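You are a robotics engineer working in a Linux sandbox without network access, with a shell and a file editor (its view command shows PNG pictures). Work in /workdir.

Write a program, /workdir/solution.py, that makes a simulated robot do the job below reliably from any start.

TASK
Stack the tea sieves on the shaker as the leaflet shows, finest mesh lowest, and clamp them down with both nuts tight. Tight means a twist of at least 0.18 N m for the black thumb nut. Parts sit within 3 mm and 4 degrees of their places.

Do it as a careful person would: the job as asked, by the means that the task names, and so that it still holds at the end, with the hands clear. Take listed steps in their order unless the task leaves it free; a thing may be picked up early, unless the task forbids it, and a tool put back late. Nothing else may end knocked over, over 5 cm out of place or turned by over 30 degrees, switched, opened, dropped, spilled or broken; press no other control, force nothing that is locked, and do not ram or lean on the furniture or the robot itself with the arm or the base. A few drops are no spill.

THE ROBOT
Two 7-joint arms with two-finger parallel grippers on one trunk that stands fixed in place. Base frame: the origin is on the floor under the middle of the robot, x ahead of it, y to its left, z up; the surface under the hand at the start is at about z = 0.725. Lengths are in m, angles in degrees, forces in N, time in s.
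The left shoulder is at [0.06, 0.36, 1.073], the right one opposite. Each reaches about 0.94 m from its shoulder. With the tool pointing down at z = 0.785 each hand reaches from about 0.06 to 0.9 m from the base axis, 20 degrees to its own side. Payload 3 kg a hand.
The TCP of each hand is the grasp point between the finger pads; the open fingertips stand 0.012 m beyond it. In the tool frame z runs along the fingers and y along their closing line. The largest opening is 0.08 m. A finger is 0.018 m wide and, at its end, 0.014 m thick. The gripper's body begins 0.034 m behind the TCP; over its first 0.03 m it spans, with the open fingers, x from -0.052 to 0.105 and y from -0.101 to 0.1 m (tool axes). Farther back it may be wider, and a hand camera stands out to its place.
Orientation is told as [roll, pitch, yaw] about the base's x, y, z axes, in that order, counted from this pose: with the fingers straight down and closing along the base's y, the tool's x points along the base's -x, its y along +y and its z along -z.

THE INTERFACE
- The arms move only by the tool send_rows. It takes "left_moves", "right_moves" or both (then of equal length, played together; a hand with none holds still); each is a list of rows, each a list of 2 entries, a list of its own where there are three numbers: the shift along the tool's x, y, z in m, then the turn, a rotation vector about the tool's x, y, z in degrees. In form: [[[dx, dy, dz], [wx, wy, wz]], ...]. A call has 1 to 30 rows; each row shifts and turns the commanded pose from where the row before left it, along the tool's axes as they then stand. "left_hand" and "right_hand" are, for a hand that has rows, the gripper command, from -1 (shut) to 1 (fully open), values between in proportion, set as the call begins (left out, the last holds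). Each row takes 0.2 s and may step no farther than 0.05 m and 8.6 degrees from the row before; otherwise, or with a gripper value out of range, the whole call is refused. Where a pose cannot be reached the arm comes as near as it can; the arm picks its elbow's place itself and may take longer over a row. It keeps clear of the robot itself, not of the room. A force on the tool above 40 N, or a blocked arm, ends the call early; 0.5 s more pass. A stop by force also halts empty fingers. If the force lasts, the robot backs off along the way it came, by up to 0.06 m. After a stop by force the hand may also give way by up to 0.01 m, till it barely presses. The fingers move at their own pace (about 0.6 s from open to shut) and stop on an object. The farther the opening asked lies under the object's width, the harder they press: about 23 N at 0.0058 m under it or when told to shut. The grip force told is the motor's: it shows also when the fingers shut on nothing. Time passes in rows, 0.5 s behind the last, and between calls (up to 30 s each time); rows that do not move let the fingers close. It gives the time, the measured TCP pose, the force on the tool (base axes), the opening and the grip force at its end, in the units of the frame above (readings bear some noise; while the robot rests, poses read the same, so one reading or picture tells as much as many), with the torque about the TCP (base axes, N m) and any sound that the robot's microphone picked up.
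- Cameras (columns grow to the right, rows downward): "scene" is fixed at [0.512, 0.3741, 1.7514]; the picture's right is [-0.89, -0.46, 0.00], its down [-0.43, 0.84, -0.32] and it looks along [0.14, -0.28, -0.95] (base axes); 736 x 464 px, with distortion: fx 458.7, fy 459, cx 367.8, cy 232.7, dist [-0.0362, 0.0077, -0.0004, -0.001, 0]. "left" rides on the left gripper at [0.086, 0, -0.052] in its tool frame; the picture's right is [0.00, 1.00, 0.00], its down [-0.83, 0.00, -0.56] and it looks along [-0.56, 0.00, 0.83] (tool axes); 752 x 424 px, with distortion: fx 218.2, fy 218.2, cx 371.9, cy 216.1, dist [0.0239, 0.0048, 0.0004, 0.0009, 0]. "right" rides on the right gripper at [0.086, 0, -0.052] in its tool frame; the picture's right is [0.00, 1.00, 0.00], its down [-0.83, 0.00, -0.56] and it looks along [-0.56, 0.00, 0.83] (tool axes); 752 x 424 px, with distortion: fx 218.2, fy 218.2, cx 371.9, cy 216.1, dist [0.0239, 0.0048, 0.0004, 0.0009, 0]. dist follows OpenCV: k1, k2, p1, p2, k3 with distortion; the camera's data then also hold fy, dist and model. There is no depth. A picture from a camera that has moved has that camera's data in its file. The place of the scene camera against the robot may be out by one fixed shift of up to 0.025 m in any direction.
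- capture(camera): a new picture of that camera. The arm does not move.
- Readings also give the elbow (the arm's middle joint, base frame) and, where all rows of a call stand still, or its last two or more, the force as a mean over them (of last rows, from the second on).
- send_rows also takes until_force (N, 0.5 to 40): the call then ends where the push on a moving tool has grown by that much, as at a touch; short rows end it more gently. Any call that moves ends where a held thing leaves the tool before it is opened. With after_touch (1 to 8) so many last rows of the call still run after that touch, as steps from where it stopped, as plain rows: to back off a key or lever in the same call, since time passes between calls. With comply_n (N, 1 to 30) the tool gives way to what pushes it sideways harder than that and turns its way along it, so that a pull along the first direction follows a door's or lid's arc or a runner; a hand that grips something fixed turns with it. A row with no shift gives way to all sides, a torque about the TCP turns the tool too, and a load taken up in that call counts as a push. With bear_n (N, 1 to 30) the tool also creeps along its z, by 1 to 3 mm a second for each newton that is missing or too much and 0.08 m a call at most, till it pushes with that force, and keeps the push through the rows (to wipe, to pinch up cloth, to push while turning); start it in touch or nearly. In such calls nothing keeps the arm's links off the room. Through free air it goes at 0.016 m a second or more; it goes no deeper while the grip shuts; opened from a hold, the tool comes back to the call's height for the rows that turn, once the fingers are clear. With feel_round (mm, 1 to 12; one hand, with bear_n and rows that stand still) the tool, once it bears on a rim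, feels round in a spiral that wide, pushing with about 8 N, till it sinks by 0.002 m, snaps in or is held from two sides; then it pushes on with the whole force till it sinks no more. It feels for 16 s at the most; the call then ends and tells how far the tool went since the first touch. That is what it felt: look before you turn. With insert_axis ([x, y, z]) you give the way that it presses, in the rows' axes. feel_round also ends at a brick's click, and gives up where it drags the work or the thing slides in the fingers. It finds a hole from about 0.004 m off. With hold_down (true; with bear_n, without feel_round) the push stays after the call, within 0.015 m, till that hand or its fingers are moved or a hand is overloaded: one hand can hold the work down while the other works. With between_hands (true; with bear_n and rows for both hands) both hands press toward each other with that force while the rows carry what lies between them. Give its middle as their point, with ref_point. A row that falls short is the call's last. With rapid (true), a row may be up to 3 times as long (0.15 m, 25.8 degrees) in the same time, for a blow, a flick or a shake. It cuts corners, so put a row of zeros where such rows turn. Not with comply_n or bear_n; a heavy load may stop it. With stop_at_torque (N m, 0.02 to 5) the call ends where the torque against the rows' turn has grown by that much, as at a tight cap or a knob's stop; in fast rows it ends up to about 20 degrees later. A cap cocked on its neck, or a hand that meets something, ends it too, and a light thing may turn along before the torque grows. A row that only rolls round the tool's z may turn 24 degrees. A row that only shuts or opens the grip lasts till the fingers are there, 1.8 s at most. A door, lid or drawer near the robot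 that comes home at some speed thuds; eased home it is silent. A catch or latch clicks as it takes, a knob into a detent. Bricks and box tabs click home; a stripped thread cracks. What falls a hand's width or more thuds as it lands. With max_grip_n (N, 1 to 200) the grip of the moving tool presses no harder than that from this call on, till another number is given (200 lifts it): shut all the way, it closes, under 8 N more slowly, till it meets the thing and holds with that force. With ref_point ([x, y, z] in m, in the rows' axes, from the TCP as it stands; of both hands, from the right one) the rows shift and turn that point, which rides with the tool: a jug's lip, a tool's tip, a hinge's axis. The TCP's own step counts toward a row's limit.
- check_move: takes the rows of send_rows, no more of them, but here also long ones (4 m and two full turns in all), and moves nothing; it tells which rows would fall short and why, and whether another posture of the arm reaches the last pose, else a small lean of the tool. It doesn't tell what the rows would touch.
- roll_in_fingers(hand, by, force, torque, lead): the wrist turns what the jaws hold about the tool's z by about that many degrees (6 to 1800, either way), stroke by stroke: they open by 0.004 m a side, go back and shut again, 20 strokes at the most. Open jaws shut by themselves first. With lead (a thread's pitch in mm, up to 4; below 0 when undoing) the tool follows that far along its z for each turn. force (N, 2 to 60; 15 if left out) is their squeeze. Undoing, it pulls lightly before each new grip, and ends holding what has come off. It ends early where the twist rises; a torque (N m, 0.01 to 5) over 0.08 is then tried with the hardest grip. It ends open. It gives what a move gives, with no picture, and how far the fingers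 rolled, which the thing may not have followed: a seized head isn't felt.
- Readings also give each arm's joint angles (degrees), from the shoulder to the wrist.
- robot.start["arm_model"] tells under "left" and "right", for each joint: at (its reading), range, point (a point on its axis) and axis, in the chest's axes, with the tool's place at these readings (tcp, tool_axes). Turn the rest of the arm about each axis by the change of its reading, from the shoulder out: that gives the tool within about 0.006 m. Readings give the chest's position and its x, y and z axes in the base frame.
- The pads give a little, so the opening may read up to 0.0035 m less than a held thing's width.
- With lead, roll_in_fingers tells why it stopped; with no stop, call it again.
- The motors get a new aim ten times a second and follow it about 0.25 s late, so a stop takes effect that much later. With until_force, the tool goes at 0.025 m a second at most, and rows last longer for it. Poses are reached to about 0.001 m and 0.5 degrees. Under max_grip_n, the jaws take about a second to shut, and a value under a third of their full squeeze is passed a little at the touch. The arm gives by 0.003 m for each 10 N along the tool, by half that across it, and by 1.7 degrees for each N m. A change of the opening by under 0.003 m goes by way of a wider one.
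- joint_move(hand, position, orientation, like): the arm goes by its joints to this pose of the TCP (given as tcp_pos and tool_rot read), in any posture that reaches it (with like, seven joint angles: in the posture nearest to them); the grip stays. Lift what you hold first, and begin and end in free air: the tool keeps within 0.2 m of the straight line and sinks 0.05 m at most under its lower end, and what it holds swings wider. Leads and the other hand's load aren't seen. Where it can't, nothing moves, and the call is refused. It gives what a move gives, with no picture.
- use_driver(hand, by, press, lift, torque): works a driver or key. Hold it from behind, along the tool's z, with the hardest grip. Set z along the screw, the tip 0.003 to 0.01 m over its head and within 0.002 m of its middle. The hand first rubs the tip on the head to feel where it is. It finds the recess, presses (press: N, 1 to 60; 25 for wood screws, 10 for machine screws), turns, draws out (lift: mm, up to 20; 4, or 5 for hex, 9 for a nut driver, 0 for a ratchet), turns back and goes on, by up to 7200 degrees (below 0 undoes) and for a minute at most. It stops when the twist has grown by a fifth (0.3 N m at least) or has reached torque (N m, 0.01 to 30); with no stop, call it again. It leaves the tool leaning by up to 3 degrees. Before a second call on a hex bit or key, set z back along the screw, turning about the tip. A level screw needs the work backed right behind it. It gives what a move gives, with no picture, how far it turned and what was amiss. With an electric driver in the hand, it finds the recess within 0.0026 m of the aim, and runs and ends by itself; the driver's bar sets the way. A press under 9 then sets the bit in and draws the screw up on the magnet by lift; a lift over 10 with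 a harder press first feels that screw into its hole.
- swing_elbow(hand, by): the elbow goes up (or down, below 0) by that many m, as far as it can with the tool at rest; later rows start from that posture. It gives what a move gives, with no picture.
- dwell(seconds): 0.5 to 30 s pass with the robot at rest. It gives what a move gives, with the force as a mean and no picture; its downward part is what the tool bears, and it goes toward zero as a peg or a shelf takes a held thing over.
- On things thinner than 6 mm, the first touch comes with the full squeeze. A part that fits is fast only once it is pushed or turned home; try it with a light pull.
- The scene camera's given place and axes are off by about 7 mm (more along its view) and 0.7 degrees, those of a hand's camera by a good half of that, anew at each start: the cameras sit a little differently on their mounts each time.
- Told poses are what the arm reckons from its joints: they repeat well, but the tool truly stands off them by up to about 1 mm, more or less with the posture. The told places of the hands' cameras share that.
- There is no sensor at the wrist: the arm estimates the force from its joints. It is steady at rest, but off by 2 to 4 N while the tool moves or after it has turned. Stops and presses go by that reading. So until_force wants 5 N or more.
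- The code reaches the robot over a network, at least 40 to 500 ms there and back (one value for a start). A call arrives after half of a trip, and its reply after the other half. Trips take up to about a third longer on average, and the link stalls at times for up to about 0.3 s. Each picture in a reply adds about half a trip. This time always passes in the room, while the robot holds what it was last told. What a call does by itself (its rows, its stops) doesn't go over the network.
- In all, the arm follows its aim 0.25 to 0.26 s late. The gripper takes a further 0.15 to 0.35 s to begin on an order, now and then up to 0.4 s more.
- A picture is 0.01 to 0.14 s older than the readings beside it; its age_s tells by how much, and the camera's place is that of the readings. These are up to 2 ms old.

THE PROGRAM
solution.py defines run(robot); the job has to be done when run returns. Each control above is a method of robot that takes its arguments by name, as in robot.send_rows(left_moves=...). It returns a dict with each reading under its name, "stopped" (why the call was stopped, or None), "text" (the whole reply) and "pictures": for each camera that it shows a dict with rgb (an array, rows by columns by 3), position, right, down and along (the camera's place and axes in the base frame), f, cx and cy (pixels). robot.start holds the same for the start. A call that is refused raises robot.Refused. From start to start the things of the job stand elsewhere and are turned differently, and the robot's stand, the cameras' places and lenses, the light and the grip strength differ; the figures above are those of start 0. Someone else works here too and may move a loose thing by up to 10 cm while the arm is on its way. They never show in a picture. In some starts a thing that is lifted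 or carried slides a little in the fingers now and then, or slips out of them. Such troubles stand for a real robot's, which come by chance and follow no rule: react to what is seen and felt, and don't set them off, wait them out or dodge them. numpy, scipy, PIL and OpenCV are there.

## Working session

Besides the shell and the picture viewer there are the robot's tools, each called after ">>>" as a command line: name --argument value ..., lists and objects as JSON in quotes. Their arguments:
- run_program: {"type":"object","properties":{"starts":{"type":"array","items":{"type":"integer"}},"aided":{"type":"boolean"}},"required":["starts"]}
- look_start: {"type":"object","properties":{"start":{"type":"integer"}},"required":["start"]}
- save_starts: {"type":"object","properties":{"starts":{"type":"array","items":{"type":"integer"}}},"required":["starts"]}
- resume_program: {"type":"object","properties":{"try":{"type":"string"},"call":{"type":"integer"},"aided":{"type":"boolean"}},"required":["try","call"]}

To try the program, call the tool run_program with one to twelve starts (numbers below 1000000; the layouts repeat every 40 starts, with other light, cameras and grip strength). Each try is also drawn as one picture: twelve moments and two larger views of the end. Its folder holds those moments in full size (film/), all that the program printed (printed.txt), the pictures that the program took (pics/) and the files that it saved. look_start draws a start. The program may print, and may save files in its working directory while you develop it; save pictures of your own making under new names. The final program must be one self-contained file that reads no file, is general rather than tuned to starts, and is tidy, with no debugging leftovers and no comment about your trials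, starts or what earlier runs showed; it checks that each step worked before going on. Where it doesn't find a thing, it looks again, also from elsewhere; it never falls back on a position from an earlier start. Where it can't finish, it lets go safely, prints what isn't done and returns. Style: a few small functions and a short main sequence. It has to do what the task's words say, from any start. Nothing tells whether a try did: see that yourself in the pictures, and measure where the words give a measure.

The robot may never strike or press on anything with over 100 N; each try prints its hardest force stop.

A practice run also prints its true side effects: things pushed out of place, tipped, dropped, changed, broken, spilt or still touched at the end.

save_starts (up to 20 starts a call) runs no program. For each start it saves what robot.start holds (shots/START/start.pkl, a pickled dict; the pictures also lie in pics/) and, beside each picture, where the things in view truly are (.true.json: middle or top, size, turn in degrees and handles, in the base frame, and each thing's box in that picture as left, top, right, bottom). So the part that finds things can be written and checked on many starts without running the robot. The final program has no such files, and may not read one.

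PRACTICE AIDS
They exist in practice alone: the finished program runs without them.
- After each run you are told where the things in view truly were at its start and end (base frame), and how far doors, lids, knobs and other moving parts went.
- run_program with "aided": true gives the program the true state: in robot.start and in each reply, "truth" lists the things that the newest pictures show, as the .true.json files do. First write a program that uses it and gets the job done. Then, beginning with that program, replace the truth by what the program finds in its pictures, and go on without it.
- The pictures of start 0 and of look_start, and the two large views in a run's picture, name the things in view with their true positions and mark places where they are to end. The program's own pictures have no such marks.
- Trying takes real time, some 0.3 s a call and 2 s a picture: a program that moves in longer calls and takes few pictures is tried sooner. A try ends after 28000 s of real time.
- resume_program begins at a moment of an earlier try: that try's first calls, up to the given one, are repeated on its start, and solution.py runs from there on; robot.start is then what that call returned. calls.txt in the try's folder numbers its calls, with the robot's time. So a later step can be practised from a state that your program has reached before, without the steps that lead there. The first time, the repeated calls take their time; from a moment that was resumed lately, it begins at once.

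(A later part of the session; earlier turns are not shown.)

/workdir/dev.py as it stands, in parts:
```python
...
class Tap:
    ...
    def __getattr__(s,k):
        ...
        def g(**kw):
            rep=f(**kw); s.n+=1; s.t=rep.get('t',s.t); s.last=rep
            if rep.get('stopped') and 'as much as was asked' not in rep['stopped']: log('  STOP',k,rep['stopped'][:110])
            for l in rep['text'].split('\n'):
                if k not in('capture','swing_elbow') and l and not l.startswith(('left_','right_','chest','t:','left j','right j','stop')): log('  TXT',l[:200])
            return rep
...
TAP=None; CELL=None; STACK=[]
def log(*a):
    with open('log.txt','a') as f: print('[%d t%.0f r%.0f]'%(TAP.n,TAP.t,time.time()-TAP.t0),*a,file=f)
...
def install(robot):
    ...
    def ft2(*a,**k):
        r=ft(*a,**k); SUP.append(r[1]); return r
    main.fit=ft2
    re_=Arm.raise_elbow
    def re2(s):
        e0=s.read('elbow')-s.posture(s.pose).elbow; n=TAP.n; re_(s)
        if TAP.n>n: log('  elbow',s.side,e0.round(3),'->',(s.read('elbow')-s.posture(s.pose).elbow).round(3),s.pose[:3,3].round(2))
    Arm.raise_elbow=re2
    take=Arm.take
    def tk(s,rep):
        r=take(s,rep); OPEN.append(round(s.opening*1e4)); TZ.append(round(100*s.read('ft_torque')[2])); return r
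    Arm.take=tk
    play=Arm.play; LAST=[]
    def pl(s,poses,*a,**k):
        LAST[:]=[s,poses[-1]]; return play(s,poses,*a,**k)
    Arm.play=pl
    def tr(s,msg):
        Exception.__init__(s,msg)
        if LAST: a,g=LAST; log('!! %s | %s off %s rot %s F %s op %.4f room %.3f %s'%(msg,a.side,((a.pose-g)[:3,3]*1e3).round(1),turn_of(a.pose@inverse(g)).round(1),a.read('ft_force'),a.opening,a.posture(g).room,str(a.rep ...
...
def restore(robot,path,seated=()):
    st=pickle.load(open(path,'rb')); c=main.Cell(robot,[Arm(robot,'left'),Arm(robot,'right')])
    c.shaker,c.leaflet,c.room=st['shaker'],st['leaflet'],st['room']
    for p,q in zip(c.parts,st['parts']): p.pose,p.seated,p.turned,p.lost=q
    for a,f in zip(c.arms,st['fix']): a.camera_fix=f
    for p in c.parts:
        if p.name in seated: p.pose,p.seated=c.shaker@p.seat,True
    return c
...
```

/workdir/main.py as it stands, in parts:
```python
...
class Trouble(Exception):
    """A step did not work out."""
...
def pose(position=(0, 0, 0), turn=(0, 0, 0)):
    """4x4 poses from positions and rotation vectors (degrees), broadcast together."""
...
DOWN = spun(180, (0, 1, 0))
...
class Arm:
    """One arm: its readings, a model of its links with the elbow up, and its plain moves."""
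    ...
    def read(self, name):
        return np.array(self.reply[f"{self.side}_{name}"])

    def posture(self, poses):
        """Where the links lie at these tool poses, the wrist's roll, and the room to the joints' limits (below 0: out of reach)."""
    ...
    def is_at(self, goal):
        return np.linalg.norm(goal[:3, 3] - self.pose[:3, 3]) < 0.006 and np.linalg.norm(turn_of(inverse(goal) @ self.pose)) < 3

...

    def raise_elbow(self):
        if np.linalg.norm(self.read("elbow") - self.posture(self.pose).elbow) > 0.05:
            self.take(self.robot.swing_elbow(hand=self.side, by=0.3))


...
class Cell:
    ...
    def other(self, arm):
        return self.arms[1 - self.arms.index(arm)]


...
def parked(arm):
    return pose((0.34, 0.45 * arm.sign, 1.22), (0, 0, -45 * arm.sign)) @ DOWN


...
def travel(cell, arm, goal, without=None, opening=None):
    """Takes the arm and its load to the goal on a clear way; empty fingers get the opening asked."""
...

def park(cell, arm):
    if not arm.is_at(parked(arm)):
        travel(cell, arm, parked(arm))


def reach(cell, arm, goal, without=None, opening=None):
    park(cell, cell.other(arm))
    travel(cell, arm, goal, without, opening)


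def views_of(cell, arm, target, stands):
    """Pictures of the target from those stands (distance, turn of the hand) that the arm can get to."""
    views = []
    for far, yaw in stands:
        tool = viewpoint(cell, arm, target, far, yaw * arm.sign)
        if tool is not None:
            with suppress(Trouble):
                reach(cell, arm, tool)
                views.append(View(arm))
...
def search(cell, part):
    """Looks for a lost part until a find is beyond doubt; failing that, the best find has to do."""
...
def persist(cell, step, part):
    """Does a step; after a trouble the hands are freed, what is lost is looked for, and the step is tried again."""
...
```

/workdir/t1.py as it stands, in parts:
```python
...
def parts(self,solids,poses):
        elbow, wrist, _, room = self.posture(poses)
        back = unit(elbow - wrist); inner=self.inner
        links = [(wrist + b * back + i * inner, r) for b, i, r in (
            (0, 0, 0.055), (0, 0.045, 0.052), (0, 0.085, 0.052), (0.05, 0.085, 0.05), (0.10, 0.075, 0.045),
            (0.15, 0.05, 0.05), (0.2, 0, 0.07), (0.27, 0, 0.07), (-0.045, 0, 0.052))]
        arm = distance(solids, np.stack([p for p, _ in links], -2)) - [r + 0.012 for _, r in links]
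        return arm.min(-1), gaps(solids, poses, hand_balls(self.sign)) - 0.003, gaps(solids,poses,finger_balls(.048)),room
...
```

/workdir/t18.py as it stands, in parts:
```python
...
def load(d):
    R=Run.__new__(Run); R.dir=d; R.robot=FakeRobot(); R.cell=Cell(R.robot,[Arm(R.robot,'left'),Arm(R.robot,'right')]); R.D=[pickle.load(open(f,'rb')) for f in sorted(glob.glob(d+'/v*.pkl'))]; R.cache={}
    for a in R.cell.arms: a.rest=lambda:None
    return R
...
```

>>> resume_program --try "035_start168" --call 549 --aided true

```text
start 168: the program ran to its end; ended at 993 s after 99 calls; force stops 0; side effects: none; picture: runs/036_start168/film.png
truly, at the start (base frame, m): sieve pan middle [0.589, -0.364, 0.752], turned 92.0 degrees; blue sieve middle [0.77, -0.37, 0.752], turned -90.0 degrees; green sieve middle [0.86, 0.28, 0.749], turned -82.0 degrees; yellow sieve middle [0.659, 0.226, 0.752], turned 16.0 degrees; red sieve middle [0.748, -0.237, 0.752], turned -2.0 degrees; sieve lid middle [0.625, -0.235, 0.747], turned -90.0 degrees; clamp bar middle [0.569, 0.002, 0.738], turned -120.0 degrees; black thumb nut middle [0.54, -0.14, 0.734], turned -79.0 degrees; black thumb nut middle [0.808, 0.117, 0.741], turned 152.0 degrees; sieve set board middle [0.7, -0.06, 0.729], turned -90.0 degrees; shaker base middle [0.75, -0.06, 0.854], turned -90.0 degrees
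truly, at the end (base frame, m): sieve pan middle [0.75, -0.06, 0.788], turned 103.0 degrees; blue sieve middle [0.75, -0.06, 0.818], turned -41.0 degrees; green sieve middle [0.75, -0.06, 0.848], turned -113.0 degrees; yellow sieve middle [0.75, -0.06, 0.878], turned -15.0 degrees; red sieve middle [0.751, -0.06, 0.908], turned 27.0 degrees; sieve lid middle [0.751, -0.061, 0.933], turned -92.0 degrees; clamp bar middle [0.75, -0.06, 0.953], turned -90.0 degrees; black thumb nut middle [0.75, -0.136, 0.973], turned 43.0 degrees; black thumb nut middle [0.75, 0.016, 0.973], turned 138.0 degrees
```

```bash
cd /workdir; grep -v "TXT" runs/036_start168/log.txt | sed 's/ cpu.*//' | cut -c1-190; grep TXT runs/036_start168/log.txt | cut -c1-200 | head -20; echo 161 > case.txt
```

```text
[0 t0 r0] == seat right nut
[9 t826 r21] sightings right nut v0 [([-0.11, -0.05, -0.04], 'black')]
[11 t836 r30]   elbow right [-0.023  0.047 -0.005] -> [-0.006  0.013  0.   ] [ 0.61 -0.11  0.89]
[17 t842 r38] fallen_fit right nut [3, 4] 0.72 [-0.112 -0.046 -0.019] err [-0.6 -0.6  0.7] tilt 179.6/180
[17 t842 r38] turn_over_plan right nut r c1.8 t10/10 goal [ 0.639 -0.107  0.733]
[17 t842 r41] shove_plan right nut l c1.6 t15/15 goal [ 0.639 -0.187  0.732]
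[19 t850 r48]   elbow left [-0.013  0.055 -0.004] -> [-0.013  0.055 -0.004] [0.34 0.45 1.22]
[36 t885 r92] sightings right nut v5 [([-0.11, -0.13, -0.04], 'black')]
[37 t891 r96]   elbow right [ 0.03  -0.117 -0.035] -> [ 0.003 -0.013 -0.001] [ 0.7  -0.22  0.98]
[43 t901 r110] fallen_fit right nut [8, 9] 0.70 [-0.112 -0.125 -0.019] err [-0.7 -0.3  0.7] tilt 179.4/180
[43 t901 r110] turn_over_plan right nut r c0.8 t1/1 goal [ 0.64  -0.186  0.733]
[43 t901 r113] shove_plan right nut r c0.9 t0/0 goal [ 0.668 -0.215  0.732]
[47 t910 r125] spot right nut v10 ['pick'] 0.59 err [-0.5 -0.4  0.5] tilt 179.6/180 moved [ 0.2 -0.1 -0.2]
[53 t918 r139] spot right nut v11 ['pick', 'check_load'] 0.50 err [-0.  -0.2  0.6] tilt 178.6/179 moved [ 0.2 -0.1  0.8]
[53 t918 r139] pick right nut r c0.8 t1/1 goal [ 0.64  -0.186  0.733] opening 0.0300
[56 t923 r149] spot right nut v12 ['check_load'] 0.49 err [0.  0.1 1.8] tilt 84.9/89 moved [0.3 0.5 0.6]
[57 t924 r151]   elbow left [-0.014  0.063 -0.004] -> [-0.014  0.063 -0.004] [0.34 0.45 1.22]
[63 t936 r172] felt [-0.  0.] -> [602.8  -4.8] F [-1.4  1.6  2.7] Tz -0.15
[68 t943 r185] spot right nut v13 ['check_load'] 0.60 err [ 0.8 -1.3  1.4] tilt 90.2/89 moved [ 1.3 -1.3  0.5]
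[74 t960 r206]   elbow right [ 0.042  0.091 -0.011] -> [ 0.028  0.066 -0.005] [ 0.34 -0.45  1.22]
[77 t965 r212] spot right nut v14 [] 0.63 err [-0.8 -1.3  1.1] tilt 2.0/0 moved [-0.7 -0.7  1.4]
[78 t967 r213]   elbow right [ 0.056 -0.106 -0.028] -> [ 0.018 -0.031 -0.002] [ 0.59 -0.05  0.81]
[81 t969 r216] spot right nut v15 ['pick'] 0.61 err [-0.5 -1.3  0.4] tilt 1.7/0 moved [ 0.6 -0.1 -0.6]
[87 t976 r225] spot right nut v16 ['pick', 'check_load'] 0.66 err [ 0.4 -1.   0.2] tilt 1.0/0 moved [ 0.1  0.8 -0.1]
[87 t976 r225] pick right nut r c0.0 t2/0 goal [ 0.752 -0.137  0.964] opening 0.0300
[91 t981 r234] spot right nut v17 ['put', 'check_load'] 0.72 err [-0.2 -0.8  0.1] tilt 0.2/1 moved [-0.1 -0.3  0.2]
[91 t981 r234] track_shaker 0.71 [ 0.7503 -0.0606] 0.02
[94 t985 r242] lower True off [-0.2268  0.0147  0.7342] F [-2.3  1.3  3.4]
[98 t989 r249] spot right nut v18 ['put'] 0.68 err [-0.6 -1.   0.8] tilt 1.8/0 moved [-0.9 -0.5  0.2]
[98 t989 r249] track_shaker 0.75 [ 0.7497 -0.0606] -0.07
```

View /workdir/runs/036_start168/film.png

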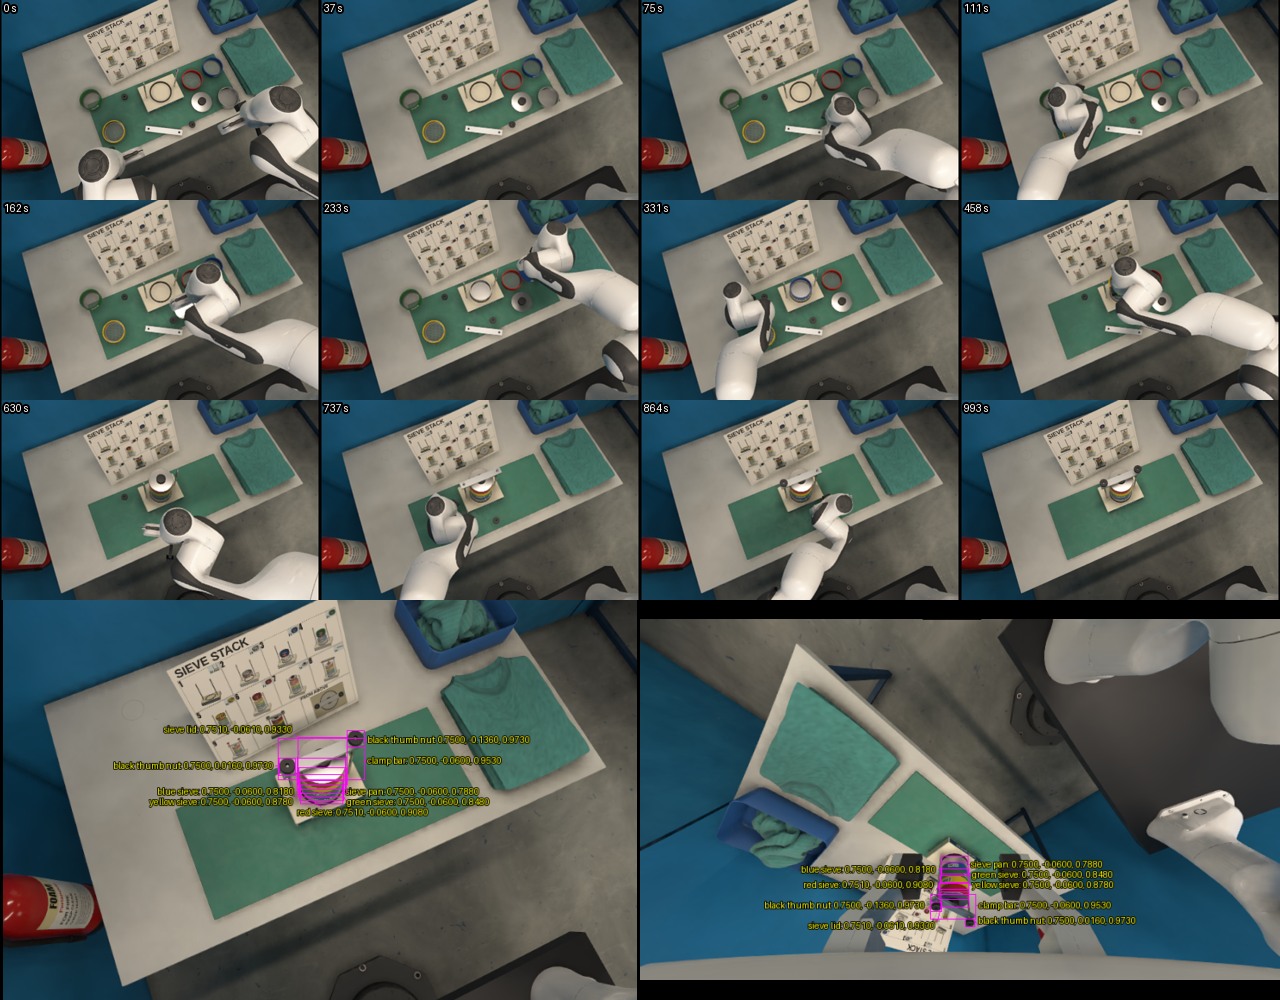

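>>> resume_program --try "035_start161" --call 612 --aided true

```text
start 161: the program ran to its end; ended at 1187 s after 66 calls; force stops 0; side effects: none; picture: runs/037_start161/film.png
truly, at the start (base frame, m): sieve pan middle [0.475, -0.37, 0.752], turned -90.0 degrees; blue sieve middle [0.62, -0.37, 0.752], turned -90.0 degrees; green sieve middle [0.72, 0.242, 0.75], turned -90.0 degrees; yellow sieve middle [0.4, 0.27, 0.75], turned 133.0 degrees; red sieve middle [0.62, -0.24, 0.752], turned -90.0 degrees; sieve lid middle [0.475, -0.235, 0.747], turned -90.0 degrees; clamp bar middle [0.395, -0.033, 0.737], turned 81.0 degrees; black thumb nut middle [0.712, 0.13, 0.734], turned -82.0 degrees; black thumb nut middle [0.575, 0.388, 0.733], turned -3.0 degrees; shaker base middle [0.6, -0.06, 0.854], turned -90.0 degrees; sieve set board middle [0.55, -0.06, 0.729], turned -90.0 degrees
truly, at the end (base frame, m): sieve pan middle [0.6, -0.06, 0.788], turned -21.0 degrees; blue sieve middle [0.6, -0.059, 0.818], turned -1.0 degrees; green sieve middle [0.6, -0.059, 0.848], turned -112.0 degrees; yellow sieve middle [0.6, -0.06, 0.878], turned 103.0 degrees; red sieve middle [0.6, -0.06, 0.908], turned -67.0 degrees; sieve lid middle [0.599, -0.06, 0.933], turned -82.0 degrees; clamp bar middle [0.599, -0.059, 0.953], turned 90.0 degrees; black thumb nut middle [0.759, 0.043, 0.733], turned -133.0 degrees; black thumb nut middle [0.6, 0.016, 0.973], turned 140.0 degrees
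```

```bash
cd /workdir; grep -v "TXT\|elbow" runs/037_start161/log.txt | sed 's/ cpu.*//' | cut -c1-190; echo 171 > case.txt
```

```text
[0 t0 r0] == seat left nut
[9 t1082 r24] sightings left nut v0 [([0.02, 0.43, -0.05], 'black')]
[16 t1099 r53] fallen_fit left nut [3, 4] 0.69 [ 0.018  0.429 -0.029] err [-0.5 -0.6 -1.2] tilt 179.5/180
[16 t1099 r53] turn_over_plan left nut l c2.8 t1/1 goal [0.619 0.369 0.723]
[16 t1099 r54] shove_plan left nut None
[20 t1109 r66] spot left nut v5 ['pick'] 0.64 err [-1.  -0.6 -0.3] tilt 179.6/180 moved [-0.5  0.1  1. ]
[26 t1117 r83] spot left nut v6 ['pick', 'check_load'] 0.54 err [-0.8 -0.2 -0.4] tilt 177.7/180 moved [-0.2 -0.8  0.3]
[26 t1117 r83] pick left nut l c2.8 t1/1 goal [0.619 0.369 0.723] opening 0.0302
[29 t1123 r101] spot left nut v7 ['check_load'] 0.50 err [ 0.5 -2.   1.1] tilt 87.7/90 moved [ 0.6 -0.9 -0.4]
[33 t1134 r124] felt [-0.2 -0. ] -> [451.   2.] F [-0.7  1.2 -0.2] Tz -0.17
[38 t1142 r144] spot left nut v8 ['check_load'] 0.64 err [-1.   1.5  1.7] tilt 90.4/90 moved [-0.4  3.6  0.7]
[45 t1155 r171] spot left nut v9 [] 0.64 err [-1.7  0.1  0.3] tilt 1.6/0 moved [-0.7  0.2  1.1]
[48 t1158 r178] spot left nut v10 ['pick'] 0.61 err [-1.7 -0.2  0.4] tilt 1.6/0 moved [ 0.  -0.4  0. ]
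[54 t1167 r192] spot left nut v11 ['pick', 'check_load'] 0.60 err [-0.6  0.3 -0.5] tilt 1.0/0 moved [-0.   1.1  0.1]
[54 t1167 r192] pick left nut r c0.1 t2/0 goal [0.6   0.016 0.964] opening 0.0308
[58 t1173 r208] spot left nut v12 ['put', 'check_load'] 0.62 err [-0.2  0.7 -0.6] tilt 0.8/0 moved [ 0.2  0.2 -0.6]
[58 t1173 r209] track_shaker 0.66 [ 0.5996 -0.0595] 0.03
[61 t1178 r220] lower True off [-0.2367  0.222   0.3023] F [-2.6  2.2  0.3]
[65 t1182 r230] spot left nut v13 ['put'] 0.71 err [-1.1  0.5  0.4] tilt 2.0/0 moved [-0.6 -0.5  0.2]
[65 t1182 r230] track_shaker 0.69 [ 0.5986 -0.0593] 0.02
```

>>> resume_program --try "035_start171" --call 595 --aided true

```text
start 171: the program crashed; ended at 1202 s after 81 calls; force stops 0; side effects: none; picture: runs/038_start171/film.png
truly, at the start (base frame, m): sieve pan middle [0.59, -0.319, 0.752], turned -7.0 degrees; blue sieve middle [0.72, -0.32, 0.752], turned -90.0 degrees; green sieve middle [0.808, 0.329, 0.749], turned 51.0 degrees; yellow sieve middle [0.541, 0.306, 0.752], turned -171.0 degrees; red sieve middle [0.72, -0.19, 0.752], turned -90.0 degrees; sieve lid middle [0.532, -0.177, 0.747], turned -179.0 degrees; clamp bar middle [0.519, -0.004, 0.738], turned -102.0 degrees; black thumb nut middle [0.49, 0.14, 0.734], turned -95.0 degrees; black thumb nut middle [0.611, 0.14, 0.741], turned 141.0 degrees; folded teal t-shirt middle [0.674, -0.569, 0.754], turned -89.0 degrees; shaker base middle [0.7, -0.01, 0.854], turned -90.0 degrees; sieve set board middle [0.65, -0.01, 0.729], turned -90.0 degrees; folded teal t-shirt middle [0.691, -0.564, 0.734], turned -91.0 degrees
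truly, at the end (base frame, m): sieve pan middle [0.7, -0.01, 0.788], turned 49.0 degrees; blue sieve middle [0.7, -0.01, 0.818], turned -2.0 degrees; green sieve middle [0.701, -0.01, 0.848], turned 29.0 degrees; yellow sieve middle [0.701, -0.01, 0.878], turned 122.0 degrees; red sieve middle [0.701, -0.01, 0.908], turned -44.0 degrees; sieve lid middle [0.701, -0.011, 0.933], turned -169.0 degrees; clamp bar middle [0.701, -0.01, 0.953], turned -90.0 degrees; black thumb nut middle [0.578, -0.135, 0.741], turned 142.0 degrees; black thumb nut middle [0.7, 0.066, 0.973], turned 143.0 degrees; shaker base middle [0.7, -0.01, 0.854], turned -90.0 degrees; sieve set board middle [0.65, -0.01, 0.729], turned -90.0 degrees
right nut: the hand did not get there
right nut: the hand did not get there
right nut: the hand did not get there
right nut: the hand did not get there
right nut: the hand did not get there
right nut: the hand did not get there
right nut: the hand did not get there
right nut: the hand did not get there
Traceback (most recent call last):
  File "solution.py", line 8, in run
    try: main.persist(c,main.seat,p)
         ~~~~~~~~~~~~^^^^^^^^^^^^^^^
  File "/workdir/dev.py", line 101, in p2
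    NOW[0]=part.name; log('==',step.__name__,part.name); pickle.dump(state(cell),open('state_%d.pkl'%TAP.n,'wb')); return pers(cell,step,part)
                                                                                                                          ~~~~^^^^^^^^^^^^^^^^
  File "/workdir/main.py", line 1392, in persist
    raise Trouble(f"gave up on the {part.name}")
main.Trouble: gave up on the right nut

During handling of the above exception, another exception occurred:

Traceback (most recent call last):
  File "solution.py", line 10, in run
    for a in c.arms: main.park(c,a)
                     ~~~~~~~~~^^^^^
  File "/workdir/main.py", line 975, in park
    travel(cell, arm, parked(arm))
    ~~~~~~^^^^^^^^^^^^^^^^^^^^^^^^
  File "/workdir/main.py", line 968, in travel
    raise Trouble(arm.reply["stopped"] or "the hand did not get there")
main.Trouble: the hand did not get there
```

```bash
cd /workdir; grep -v "TXT\|elbow" runs/038_start171/log.txt | sed 's/ cpu.*//' | cut -c1-190
```

```text
[0 t0 r0] == seat right nut
[11 t1092 r35] sightings right nut v0 [([-0.14, -0.06, -0.03], 'black')]
[21 t1115 r63] fallen_fit right nut [3, 4] 0.56 [-0.121 -0.059 -0.021] err [-1.3  0.3 -0.4] tilt 91.2/90
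[28 t1129 r77] spot right nut v5 ['pick'] 0.57 err [-0.2 -0.6 -2.6] tilt 89.9/90 moved [ 1.1 -0.9 -2.4]
[34 t1138 r94] spot right nut v6 ['pick', 'check_load'] 0.38 err [ 0.2 -1.7 -2.2] tilt 90.9/90 moved [ 0.2 -1.1  0.5]
[34 t1138 r94] pick right nut r c4.0 t46/45 goal [ 0.7   -0.087  0.964] opening 0.0313
[42 t1153 r114] !! the hand did not get there | right off [-118.3  -44.4   -1.6] rot [-2.  -1.5 -0.5] F [-0.5  1.2 -3.1] op 0.0313 room 0.092 None [-157.7  -13.1  161.9  124.7  -97.9  -33.1 
[49 t1165 r131] !! the hand did not get there | right off [-0.8 -3.2  1.6] rot [ 27.1 -16.6 -18.2] F [-0.6 -0.1  1. ] op 0.0433 room 0.194 None [-151.1  -21.2  162.5  107.5 -140.2  -32.9  10
[53 t1170 r136] !! the hand did not get there | right off [-3.7 -2.8  5.2] rot [ 26.3 -16.7 -18.1] F [-0.6 -0.2  0.5] op 0.0433 room 0.194 None [-149.   -20.7  160.9  107.4 -141.9  -33.2  10
[57 t1175 r141] !! the hand did not get there | right off [-6.8 -3.8  8.5] rot [ 25.7 -17.1 -18. ] F [-1.   0.2 -1. ] op 0.0433 room 0.194 None [-149.9  -19.8  162.7  107.6 -145.   -32.8  10
[61 t1180 r145] !! the hand did not get there | right off [-11.6  -3.2  17.9] rot [ 25.4 -17.5 -17.2] F [ 1.2 -0.2  1.2] op 0.0433 room 0.194 None [-147.7  -18.4  161.   108.  -146.4  -33.2 
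[65 t1184 r150] !! the hand did not get there | right off [-15.   -4.5  20.6] rot [ 24.7 -17.8 -17. ] F [-1.  -0.8  1.8] op 0.0433 room 0.194 None [-149.5  -17.4  163.9  108.3 -150.2  -32.6 
[69 t1189 r155] !! the hand did not get there | right off [-18.6  -5.   22.1] rot [ 24.2 -18.1 -16.3] F [-0.5 -0.7  0.1] op 0.0433 room 0.194 None [-148.3  -16.7  163.1  108.9 -151.2  -32.5 
[73 t1194 r160] !! the hand did not get there | right off [-19.9  -5.6  25.2] rot [ 24.2 -18.1 -16.3] F [-0.7 -0.5  0. ] op 0.0433 room 0.194 None [-147.9  -16.3  162.7  109.  -151.4  -32.8 
[74 t1194 r161] !! gave up on the right nut | right off [  2.1  -1.3 -21.1] rot [-0.   0.  -0.6] F [-0.4  0.1 -0.1] op 0.0433 room 0.076 None [-146.9  -15.9  162.   109.  -152.1  -33.   115.
[81 t1202 r171] !! the hand did not get there | right off [ 209.6  306.2 -213. ] rot [ 12.2 -25.4  22.7] F [ 0.4  0.7 -0.7] op 0.0433 room 0.175 None [-146.3  -13.2  161.4  110.8 -153.9  -32
```

```bash
cd /workdir; python3 - <<'EOF'
import glob,re,numpy as np,pickle
for f in sorted(glob.glob('runs/0[23]*/log.txt')):
    o=[]
    for l in open(f):
        if '!!' in l:
            m=re.search(r'\[([^\[\]]*)\]\s*$',l)
            if m:
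                j=np.array(m.group(1).split(),float)
                if len(j)==7 and (abs(j[0])>80 or abs(j[2])>80 or abs(j[4])>80 or j[5]<0): o.append((l.split()[0],l.split('!!')[1][:40],j.round().astype(int).tolist()))
    if o: print(f,len(o),*o[:2],sep='\n   ')
st=pickle.load(open('shots/0/start.pkl','rb'))
for s in('left','right'):
    print([ (round(j['at']),j['range']) for j in st['arm_model'][s]['joints']] if 'joints' in st['arm_model'][s] else st['arm_model'][s])
EOF
grep -n "elbow right" runs/035_start171/log.txt | cut -c1-140 | tail -32; cat kin.py | head -60
```

```text
runs/030_start101/log.txt
   2
   ('[210', ' it slipped out of the fingers | right o', [-94, -12, 132, 129, 13, 44, -22])
   ('[236', ' it slipped out of the fingers | right o', [-94, -10, 133, 125, 9, 50, -17])
runs/033_start129/log.txt
   7
   ('[286', ' it is not where it was | left off [-0.5', [-117, -39, 150, 116, 34, 32, -61])
   ('[418', ' it is not where it was | left off [ 0.1', [-138, -47, 143, 69, 32, 73, -35])
runs/033_start135/log.txt
   5
   ('[240', ' the fingers met something on the way do', [5, 35, 18, 135, 8, -7, -36])
   ('[253', ' the fingers met something on the way do', [18, 39, 15, 114, 107, 0, 54])
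runs/035_start161/log.txt
   1
   ('[354', ' injected drop | right off [ 0.1 -0.2 -0', [-69, -15, 113, 138, 21, 38, -56])
runs/035_start171/log.txt
   8
   ('[90', ' injected drop | right off [0.  0.2 0.2]', [-106, -34, 143, 118, 33, 38, -65])
   ('[155', ' injected drop | right off [-0.1  0.  -0', [-105, -31, 142, 118, 29, 40, -62])
runs/038_start171/log.txt
   10
   ('[42', ' the hand did not get there | right off ', [-158, -13, 162, 125, -98, -33, 67])
   ('[49', ' the hand did not get there | right off ', [-151, -21, 162, 108, -140, -33, 104])
{'at': [10.65, -8.57, 5.03, 136.6, 0.95, 51.96, 15.04], 'range': [[-164.0, 164.0], [-99.0, 99.0], [-164.0, 164.0], [6.0, 174.0], [-164.0, 164.0], [-33.0, 179.0], [-209.0, 119.0]], 'point': [[0.06, 0.36, 0.0], [0.06, 0.36, 0.0], [0.0137, 0.3687, 0.3125], [0.0922, 0.3466, 0.3247], [0.433, 0.2536, 0.1529], [0.433, 0.2536, 0.1529], [0.5179, 0.2308, 0.0459]], 'axis': [[0.0, 0.0, -1.0], [0.1848, 0.9828, 0.0], [0.1465, -0.0276, -0.9888], [0.2693, 0.963, 0.0131], [-0.7604, 0.2043, 0.6165], [0.2595, 0.9658, 0.0], [0.0004, -0.0001, 1.0]], 'slides': [False, False, False, False, False, False, False], 'tcp': [0.5179, 0.2308, -0.0541], 'tool_axes': [[-1.0, 0.0, 0.0004], [0.0, 1.0, 0.0001], [-0.0004, 0.0001, -1.0]]}
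{'at': [8.75, 6.04, 4.61, 115.34, -0.57, 58.64, 13.63], 'range': [[-164.0, 164.0], [-99.0, 99.0], [-164.0, 164.0], [6.0, 174.0], [-164.0, 164.0], [-33.0, 179.0], [-209.0, 119.0]], 'point': [[0.06, -0.36, 0.0], [0.06, -0.36, 0.0], [0.0929, -0.3549, 0.3142], [0.1727, -0.3359, 0.3056], [0.5333, -0.2493, 0.1762], [0.5333, -0.2493, 0.1762], [0.6188, -0.2286, 0.0692]], 'axis': [[0.0, 0.0, 1.0], [-0.1521, 0.9884, 0.0], [0.104, 0.016, 0.9944], [-0.2306, 0.973, 0.0085], [0.8299, 0.2012, -0.5204], [-0.2357, 0.9718, -0.0001], [0.0, -0.0001, -1.0]], 'slides': [False, False, False, False, False, False, False], 'tcp': [0.6188, -0.2286, -0.0308], 'tool_axes': [[-1.0, 0.0, 0.0], [0.0, 1.0, -0.0001], [0.0, -0.0001, -1.0]]}
328:[784 t1441 r1856]   elbow right [-0.031  0.064 -0.02 ] -> [-0.017  0.032 -0.005] [ 0.79 -0.01  1.02]
329:[788 t1450 r1867]   elbow right [-0.031  0.073 -0.038] -> [-0.019  0.041 -0.011] [ 0.79 -0.03  0.96]
330:[790 t1455 r1871]   elbow right [-0.01   0.086 -0.029] -> [-0.007  0.056 -0.013] [ 0.83 -0.19  0.98]
331:[794 t1459 r1877]   elbow right [-0.011  0.07  -0.02 ] -> [-0.008  0.059 -0.013] [ 0.83 -0.19  0.94]
333:[798 t1470 r1891]   elbow right [-0.035  0.087 -0.033] -> [-0.015  0.038 -0.005] [ 0.84 -0.06  0.98]
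334:[801 t1475 r1897]   elbow right [ 0.018 -0.047 -0.004] -> [ 0.018 -0.048 -0.004] [ 0.58 -0.19  1.02]
335:[803 t1482 r1905]   elbow right [-0.085  0.109 -0.037] -> [-0.046  0.06  -0.011] [ 0.53 -0.01  0.86]
336:[807 t1487 r1910]   elbow right [-0.049  0.08  -0.017] -> [-0.041  0.068 -0.012] [ 0.56 -0.07  0.86]
339:[811 t1495 r1922]   elbow right [-0.04   0.076 -0.014] -> [-0.029  0.057 -0.008] [ 0.56 -0.09  0.85]
340:[815 t1503 r1931]   elbow right [-0.036  0.074 -0.024] -> [-0.023  0.04  -0.007] [0.64 0.03 1.15]
341:[819 t1510 r1939]   elbow right [-0.02   0.051 -0.009] -> [-0.013  0.031 -0.003] [ 0.66 -0.08  1.15]
343:[823 t1519 r1952]   elbow right [-0.03   0.051 -0.01 ] -> [-0.022  0.036 -0.005] [ 0.69 -0.    1.16]
344:[827 t1527 r1961]   elbow right [-0.068  0.109 -0.031] -> [-0.023  0.039 -0.004] [ 0.55 -0.07  0.85]
349:[831 t1536 r1973]   elbow right [-0.043  0.074 -0.013] -> [-0.032  0.054 -0.007] [ 0.56 -0.08  0.86]
352:[844 t1566 r2006]   elbow right [ 0.016 -0.263 -0.074] -> [-0.017 -0.15  -0.023] [ 0.34 -0.45  1.22]
353:[848 t1572 r2012]   elbow right [ 0.016 -0.05  -0.004] -> [ 0.016 -0.05  -0.004] [ 0.49 -0.22  0.98]
354:[852 t1579 r2020]   elbow right [ 0.01  -0.098 -0.016] -> [ 0.007 -0.077 -0.01 ] [ 0.51 -0.32  0.98]
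356:[856 t1588 r2030]   elbow right [-0.007  0.07  -0.009] -> [-0.004  0.044 -0.003] [ 0.61 -0.3   0.98]
362:[872 t1622 r2058]   elbow right [ 0.017 -0.267 -0.077] -> [-0.018 -0.145 -0.022] [ 0.34 -0.45  1.22]
363:[876 t1629 r2065]   elbow right [-0.015  0.081 -0.015] -> [-0.011  0.057 -0.007] [ 0.69 -0.23  0.98]
364:[880 t1636 r2071]   elbow right [-0.003  0.085 -0.016] -> [-0.001  0.032 -0.003] [ 0.71 -0.32  0.98]
366:[884 t1646 r2084]   elbow right [-0.003  0.074 -0.025] -> [-0.002  0.048 -0.009] [ 0.81 -0.3   0.98]
367:[888 t1656 r2094]   elbow right [-0.12   0.149 -0.078] -> [-0.025  0.028 -0.003] [0.49 0.03 0.98]
369:[895 t1672 r2112]   elbow right [-0.031  0.057 -0.009] -> [-0.023  0.043 -0.005] [ 0.61 -0.05  0.98]
370:[897 t1678 r2117]   elbow right [-0.065  0.115 -0.034] -> [-0.031  0.054 -0.007] [ 0.56 -0.07  0.93]
371:[901 t1683 r2123]   elbow right [-0.045  0.073 -0.013] -> [-0.033  0.055 -0.008] [ 0.56 -0.07  0.85]
374:[905 t1691 r2134]   elbow right [-0.042  0.08  -0.014] -> [-0.031  0.06  -0.008] [ 0.56 -0.1   0.85]
375:[909 t1699 r2143]   elbow right [-0.136  0.152 -0.096] -> [-0.045  0.054 -0.009] [0.62 0.04 0.91]
376:[911 t1701 r2145]   elbow right [-0.05   0.06  -0.012] -> [-0.039  0.047 -0.007] [0.62 0.04 0.95]
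377:[913 t1706 r2150]   elbow right [-0.014  0.057 -0.012] -> [-0.01   0.042 -0.007] [ 0.77 -0.12  1.04]
378:[917 t1711 r2156]   elbow right [-0.02   0.078 -0.022] -> [-0.011  0.04  -0.006] [ 0.77 -0.12  0.96]
381:[921 t1721 r2167]   elbow right [-0.034  0.066 -0.021] -> [-0.02   0.037 -0.006] [ 0.78 -0.01  0.99]
import numpy as np, pickle, glob
from base import rpy
def unit(v): return v/np.linalg.norm(v,axis=-1,keepdims=True)
def dot(a,b): return (a*b).sum(-1,keepdims=True)
UP=np.array([0,0,1.])
def posture(S,p,R):
    z=R[...,2]; f=unit((p-S)*[1,1,0])
    for _ in range(4):
        u=unit(f-dot(f,z)*z); W=p-.207*z-.088*u; d=np.linalg.norm(W-S,axis=-1,keepdims=True); e=(W-S)/d
        n=unit(UP-dot(UP,e)*e)
        a=np.arccos(np.clip((.3928**2+d*d-.3266**2)/(2*.3928*d),-1,1))
        E=W-.3928*(np.cos(a)*e-np.sin(a)*n); f=np.cos(a+.2116)*e-np.sin(a+.2116)*n
    return W,E,f,u,d
if __name__=='__main__':
  for fn in sorted(glob.glob('runs/0*/*.pkl')):
    r=pickle.load(open(fn,'rb')); 
    if 'last' not in r: continue
    side=list(r['pictures'])[0]
    if side=='scene': continue
    st=r['last']; m=1 if side=='left' else -1
    p=np.array(st[side+'_tcp_pos']); R=rpy(*st[side+'_tool_rot']); S=np.array([.06,.36*m,1.073])
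    W,E,f,u,d=posture(S,p,R); j7=m*np.degrees(np.arctan2(-u@R[:,1],-u@R[:,0]))
    print(fn[5:],side,p.round(2),np.round(st[side+'_tool_rot']),'dE',(st[side+'_elbow']-E).round(3),'d',d.round(3),'j6 %.0f j7 %.0f'%(np.degrees(np.arccos(f@R[:,2])),j7),np.round(st[side+'_joint angles']))
```

```bash
cd /workdir; head -3 runs/038_start171/calls.txt; tail -3 runs/038_start171/calls.txt; python3 - <<'EOF'
def sub(f,a,b):
    s=open(f).read(); assert s.count(a)==1,(f,a,s.count(a)); open(f,'w').write(s.replace(a,b))
sub('src/c_arm.py','''    def raise_elbow(self):''','''    def is_wound(self):
        """Whether the shoulder or the forearm has come round to the far side of its range."""
        return np.abs(self.read("joint angles")[[0, 2, 4]]).max() > 90

    def unwind(self, goal):
        orientation = Rotation.from_matrix((goal @ DOWN)[:3, :3]).as_euler("xyz", degrees=True)
        with suppress(self.robot.Refused):
            self.take(self.robot.joint_move(hand=self.side, position=goal[:3, 3].tolist(), orientation=orientation.tolist(),
                                            like=list(self.robot.start[f"{self.side}_joint angles"])))

    def raise_elbow(self):''')
sub('src/g_act.py','''def park(cell, arm):
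    if not arm.is_at(parked(arm)):
        travel(cell, arm, parked(arm))


def reach(cell, arm, goal, without=None, opening=None):
    park(cell, cell.other(arm))
    travel(cell, arm, goal, without, opening)
''','''def park(cell, arm):
    """Takes the arm out of the way, and there back into its plain posture."""
    goal = parked(arm)
    with suppress(Trouble):
        if not arm.is_at(goal):
            travel(cell, arm, goal)
    if np.linalg.norm((arm.pose - goal)[:3, 3]) < 0.08 and (arm.is_wound() or not arm.is_at(goal)):
        arm.unwind(goal)
    if not arm.is_at(goal):
        raise Trouble("the hand did not get out of the way")


def reach(cell, arm, goal, without=None, opening=None):
    park(cell, cell.other(arm))
    if arm.is_wound() and not arm.load:
        park(cell, arm)
    travel(cell, arm, goal, without, opening)
''')
sub('dev.py',"""    take=Arm.take
    def tk(s,rep):
        r=take(s,rep);""","""    uw=Arm.unwind
    def uw2(s,goal):
        j=s.read('joint angles'); n=TAP.n; uw(s,goal); log('  UNWIND',s.side,j,'->',s.read('joint angles') if TAP.n>n else 'REFUSED',s.is_at(goal))
    Arm.unwind=uw2
    take=Arm.take
    def tk(s,rep):
        old=getattr(s,'reply',None) and (s.is_wound(),s.read('joint angles'),s.pose[:3,3].round(2))
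        r=take(s,rep)
        if old and not old[0] and s.is_wound(): log('  WOUND',s.side,STACK[-2:],old[1],old[2],'->',s.read('joint angles'),s.pose[:3,3].round(2))
       """)
sub('dev.py',"            rep=f(**kw); s.n+=1;","""            try: rep=f(**kw)
            except s.Refused as e: log('  REFUSED',k,str(e)[:300]); raise
            s.n+=1;""")
EOF
./build.sh; python3 -c "import dev"
cat > solution.py <<'EOF'
import sys,glob; sys.path.insert(0,'/workdir')
import main, dev, pickle
from main import *
def run(robot):
    r=dev.install(robot); st=pickle.load(open('/workdir/shots/0/start.pkl','rb'))
    c=dev.restore(r,'/workdir/runs/035_start171/state_595.pkl'); p=c.parts[8]; p.lost=True
    r.start=st
    try: main.persist(c,main.seat,p)
    finally:
        for a in c.arms: main.park(c,a)
EOF
```

```text
1 1.5 s send_rows
2 3.1 s send_rows
3 4.5 s dwell
674 1200.1 s send_rows
675 1201.2 s send_rows
676 1202.3 s send_rows
```

>>> resume_program --try "038_start171" --call 669 --aided true

```text
start 171: the program crashed; ended at 1379 s after 162 calls; force stops 0; side effects: none; picture: runs/039_start171/film.png
truly, at the start (base frame, m): sieve pan middle [0.59, -0.319, 0.752], turned -7.0 degrees; blue sieve middle [0.72, -0.32, 0.752], turned -90.0 degrees; green sieve middle [0.808, 0.329, 0.749], turned 51.0 degrees; yellow sieve middle [0.541, 0.306, 0.752], turned -171.0 degrees; red sieve middle [0.72, -0.19, 0.752], turned -90.0 degrees; sieve lid middle [0.532, -0.177, 0.747], turned -179.0 degrees; clamp bar middle [0.519, -0.004, 0.738], turned -102.0 degrees; black thumb nut middle [0.49, 0.14, 0.734], turned -95.0 degrees; black thumb nut middle [0.611, 0.14, 0.741], turned 141.0 degrees; folded teal t-shirt middle [0.674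, -0.569, 0.754], turned -89.0 degrees; shaker base middle [0.7, -0.01, 0.854], turned -90.0 degrees; sieve set board middle [0.65, -0.01, 0.729], turned -90.0 degrees; folded teal t-shirt middle [0.691, -0.564, 0.734], turned -91.0 degrees
truly, at the end (base frame, m): sieve pan middle [0.7, -0.01, 0.788], turned 49.0 degrees; blue sieve middle [0.7, -0.01, 0.818], turned -2.0 degrees; green sieve middle [0.701, -0.01, 0.848], turned 29.0 degrees; yellow sieve middle [0.701, -0.01, 0.878], turned 122.0 degrees; red sieve middle [0.701, -0.01, 0.908], turned -44.0 degrees; sieve lid middle [0.701, -0.011, 0.933], turned -169.0 degrees; clamp bar middle [0.701, -0.01, 0.953], turned -90.0 degrees; black thumb nut middle [0.578, -0.135, 0.741], turned 142.0 degrees; black thumb nut middle [0.7, 0.066, 0.973], turned 143.0 degrees
Traceback (most recent call last):
  File "solution.py", line 8, in run
    try: main.persist(c,main.seat,p)
         ~~~~~~~~~~~~^^^^^^^^^^^^^^^
  File "/workdir/dev.py", line 110, in p2
    NOW[0]=part.name; log('==',step.__name__,part.name); pickle.dump(state(cell),open('state_%d.pkl'%TAP.n,'wb')); return pers(cell,step,part)
                                                                                                                          ~~~~^^^^^^^^^^^^^^^^
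  File "/workdir/main.py", line 1404, in persist
    search(cell, other)
    ~~~~~~^^^^^^^^^^^^^
  File "/workdir/dev.py", line 31, in g
    r=f(*a,**k)
  File "/workdir/main.py", line 1074, in search
    raise Trouble(f"the {part.name} is not in sight")
main.Trouble: the right nut is not in sight

During handling of the above exception, another exception occurred:

Traceback (most recent call last):
  File "solution.py", line 10, in run
    for a in c.arms: main.park(c,a)
                     ~~~~~~~~~^^^^^
  File "/workdir/main.py", line 992, in park
    raise Trouble("the hand did not get out of the way")
main.Trouble: the hand did not get out of the way
```

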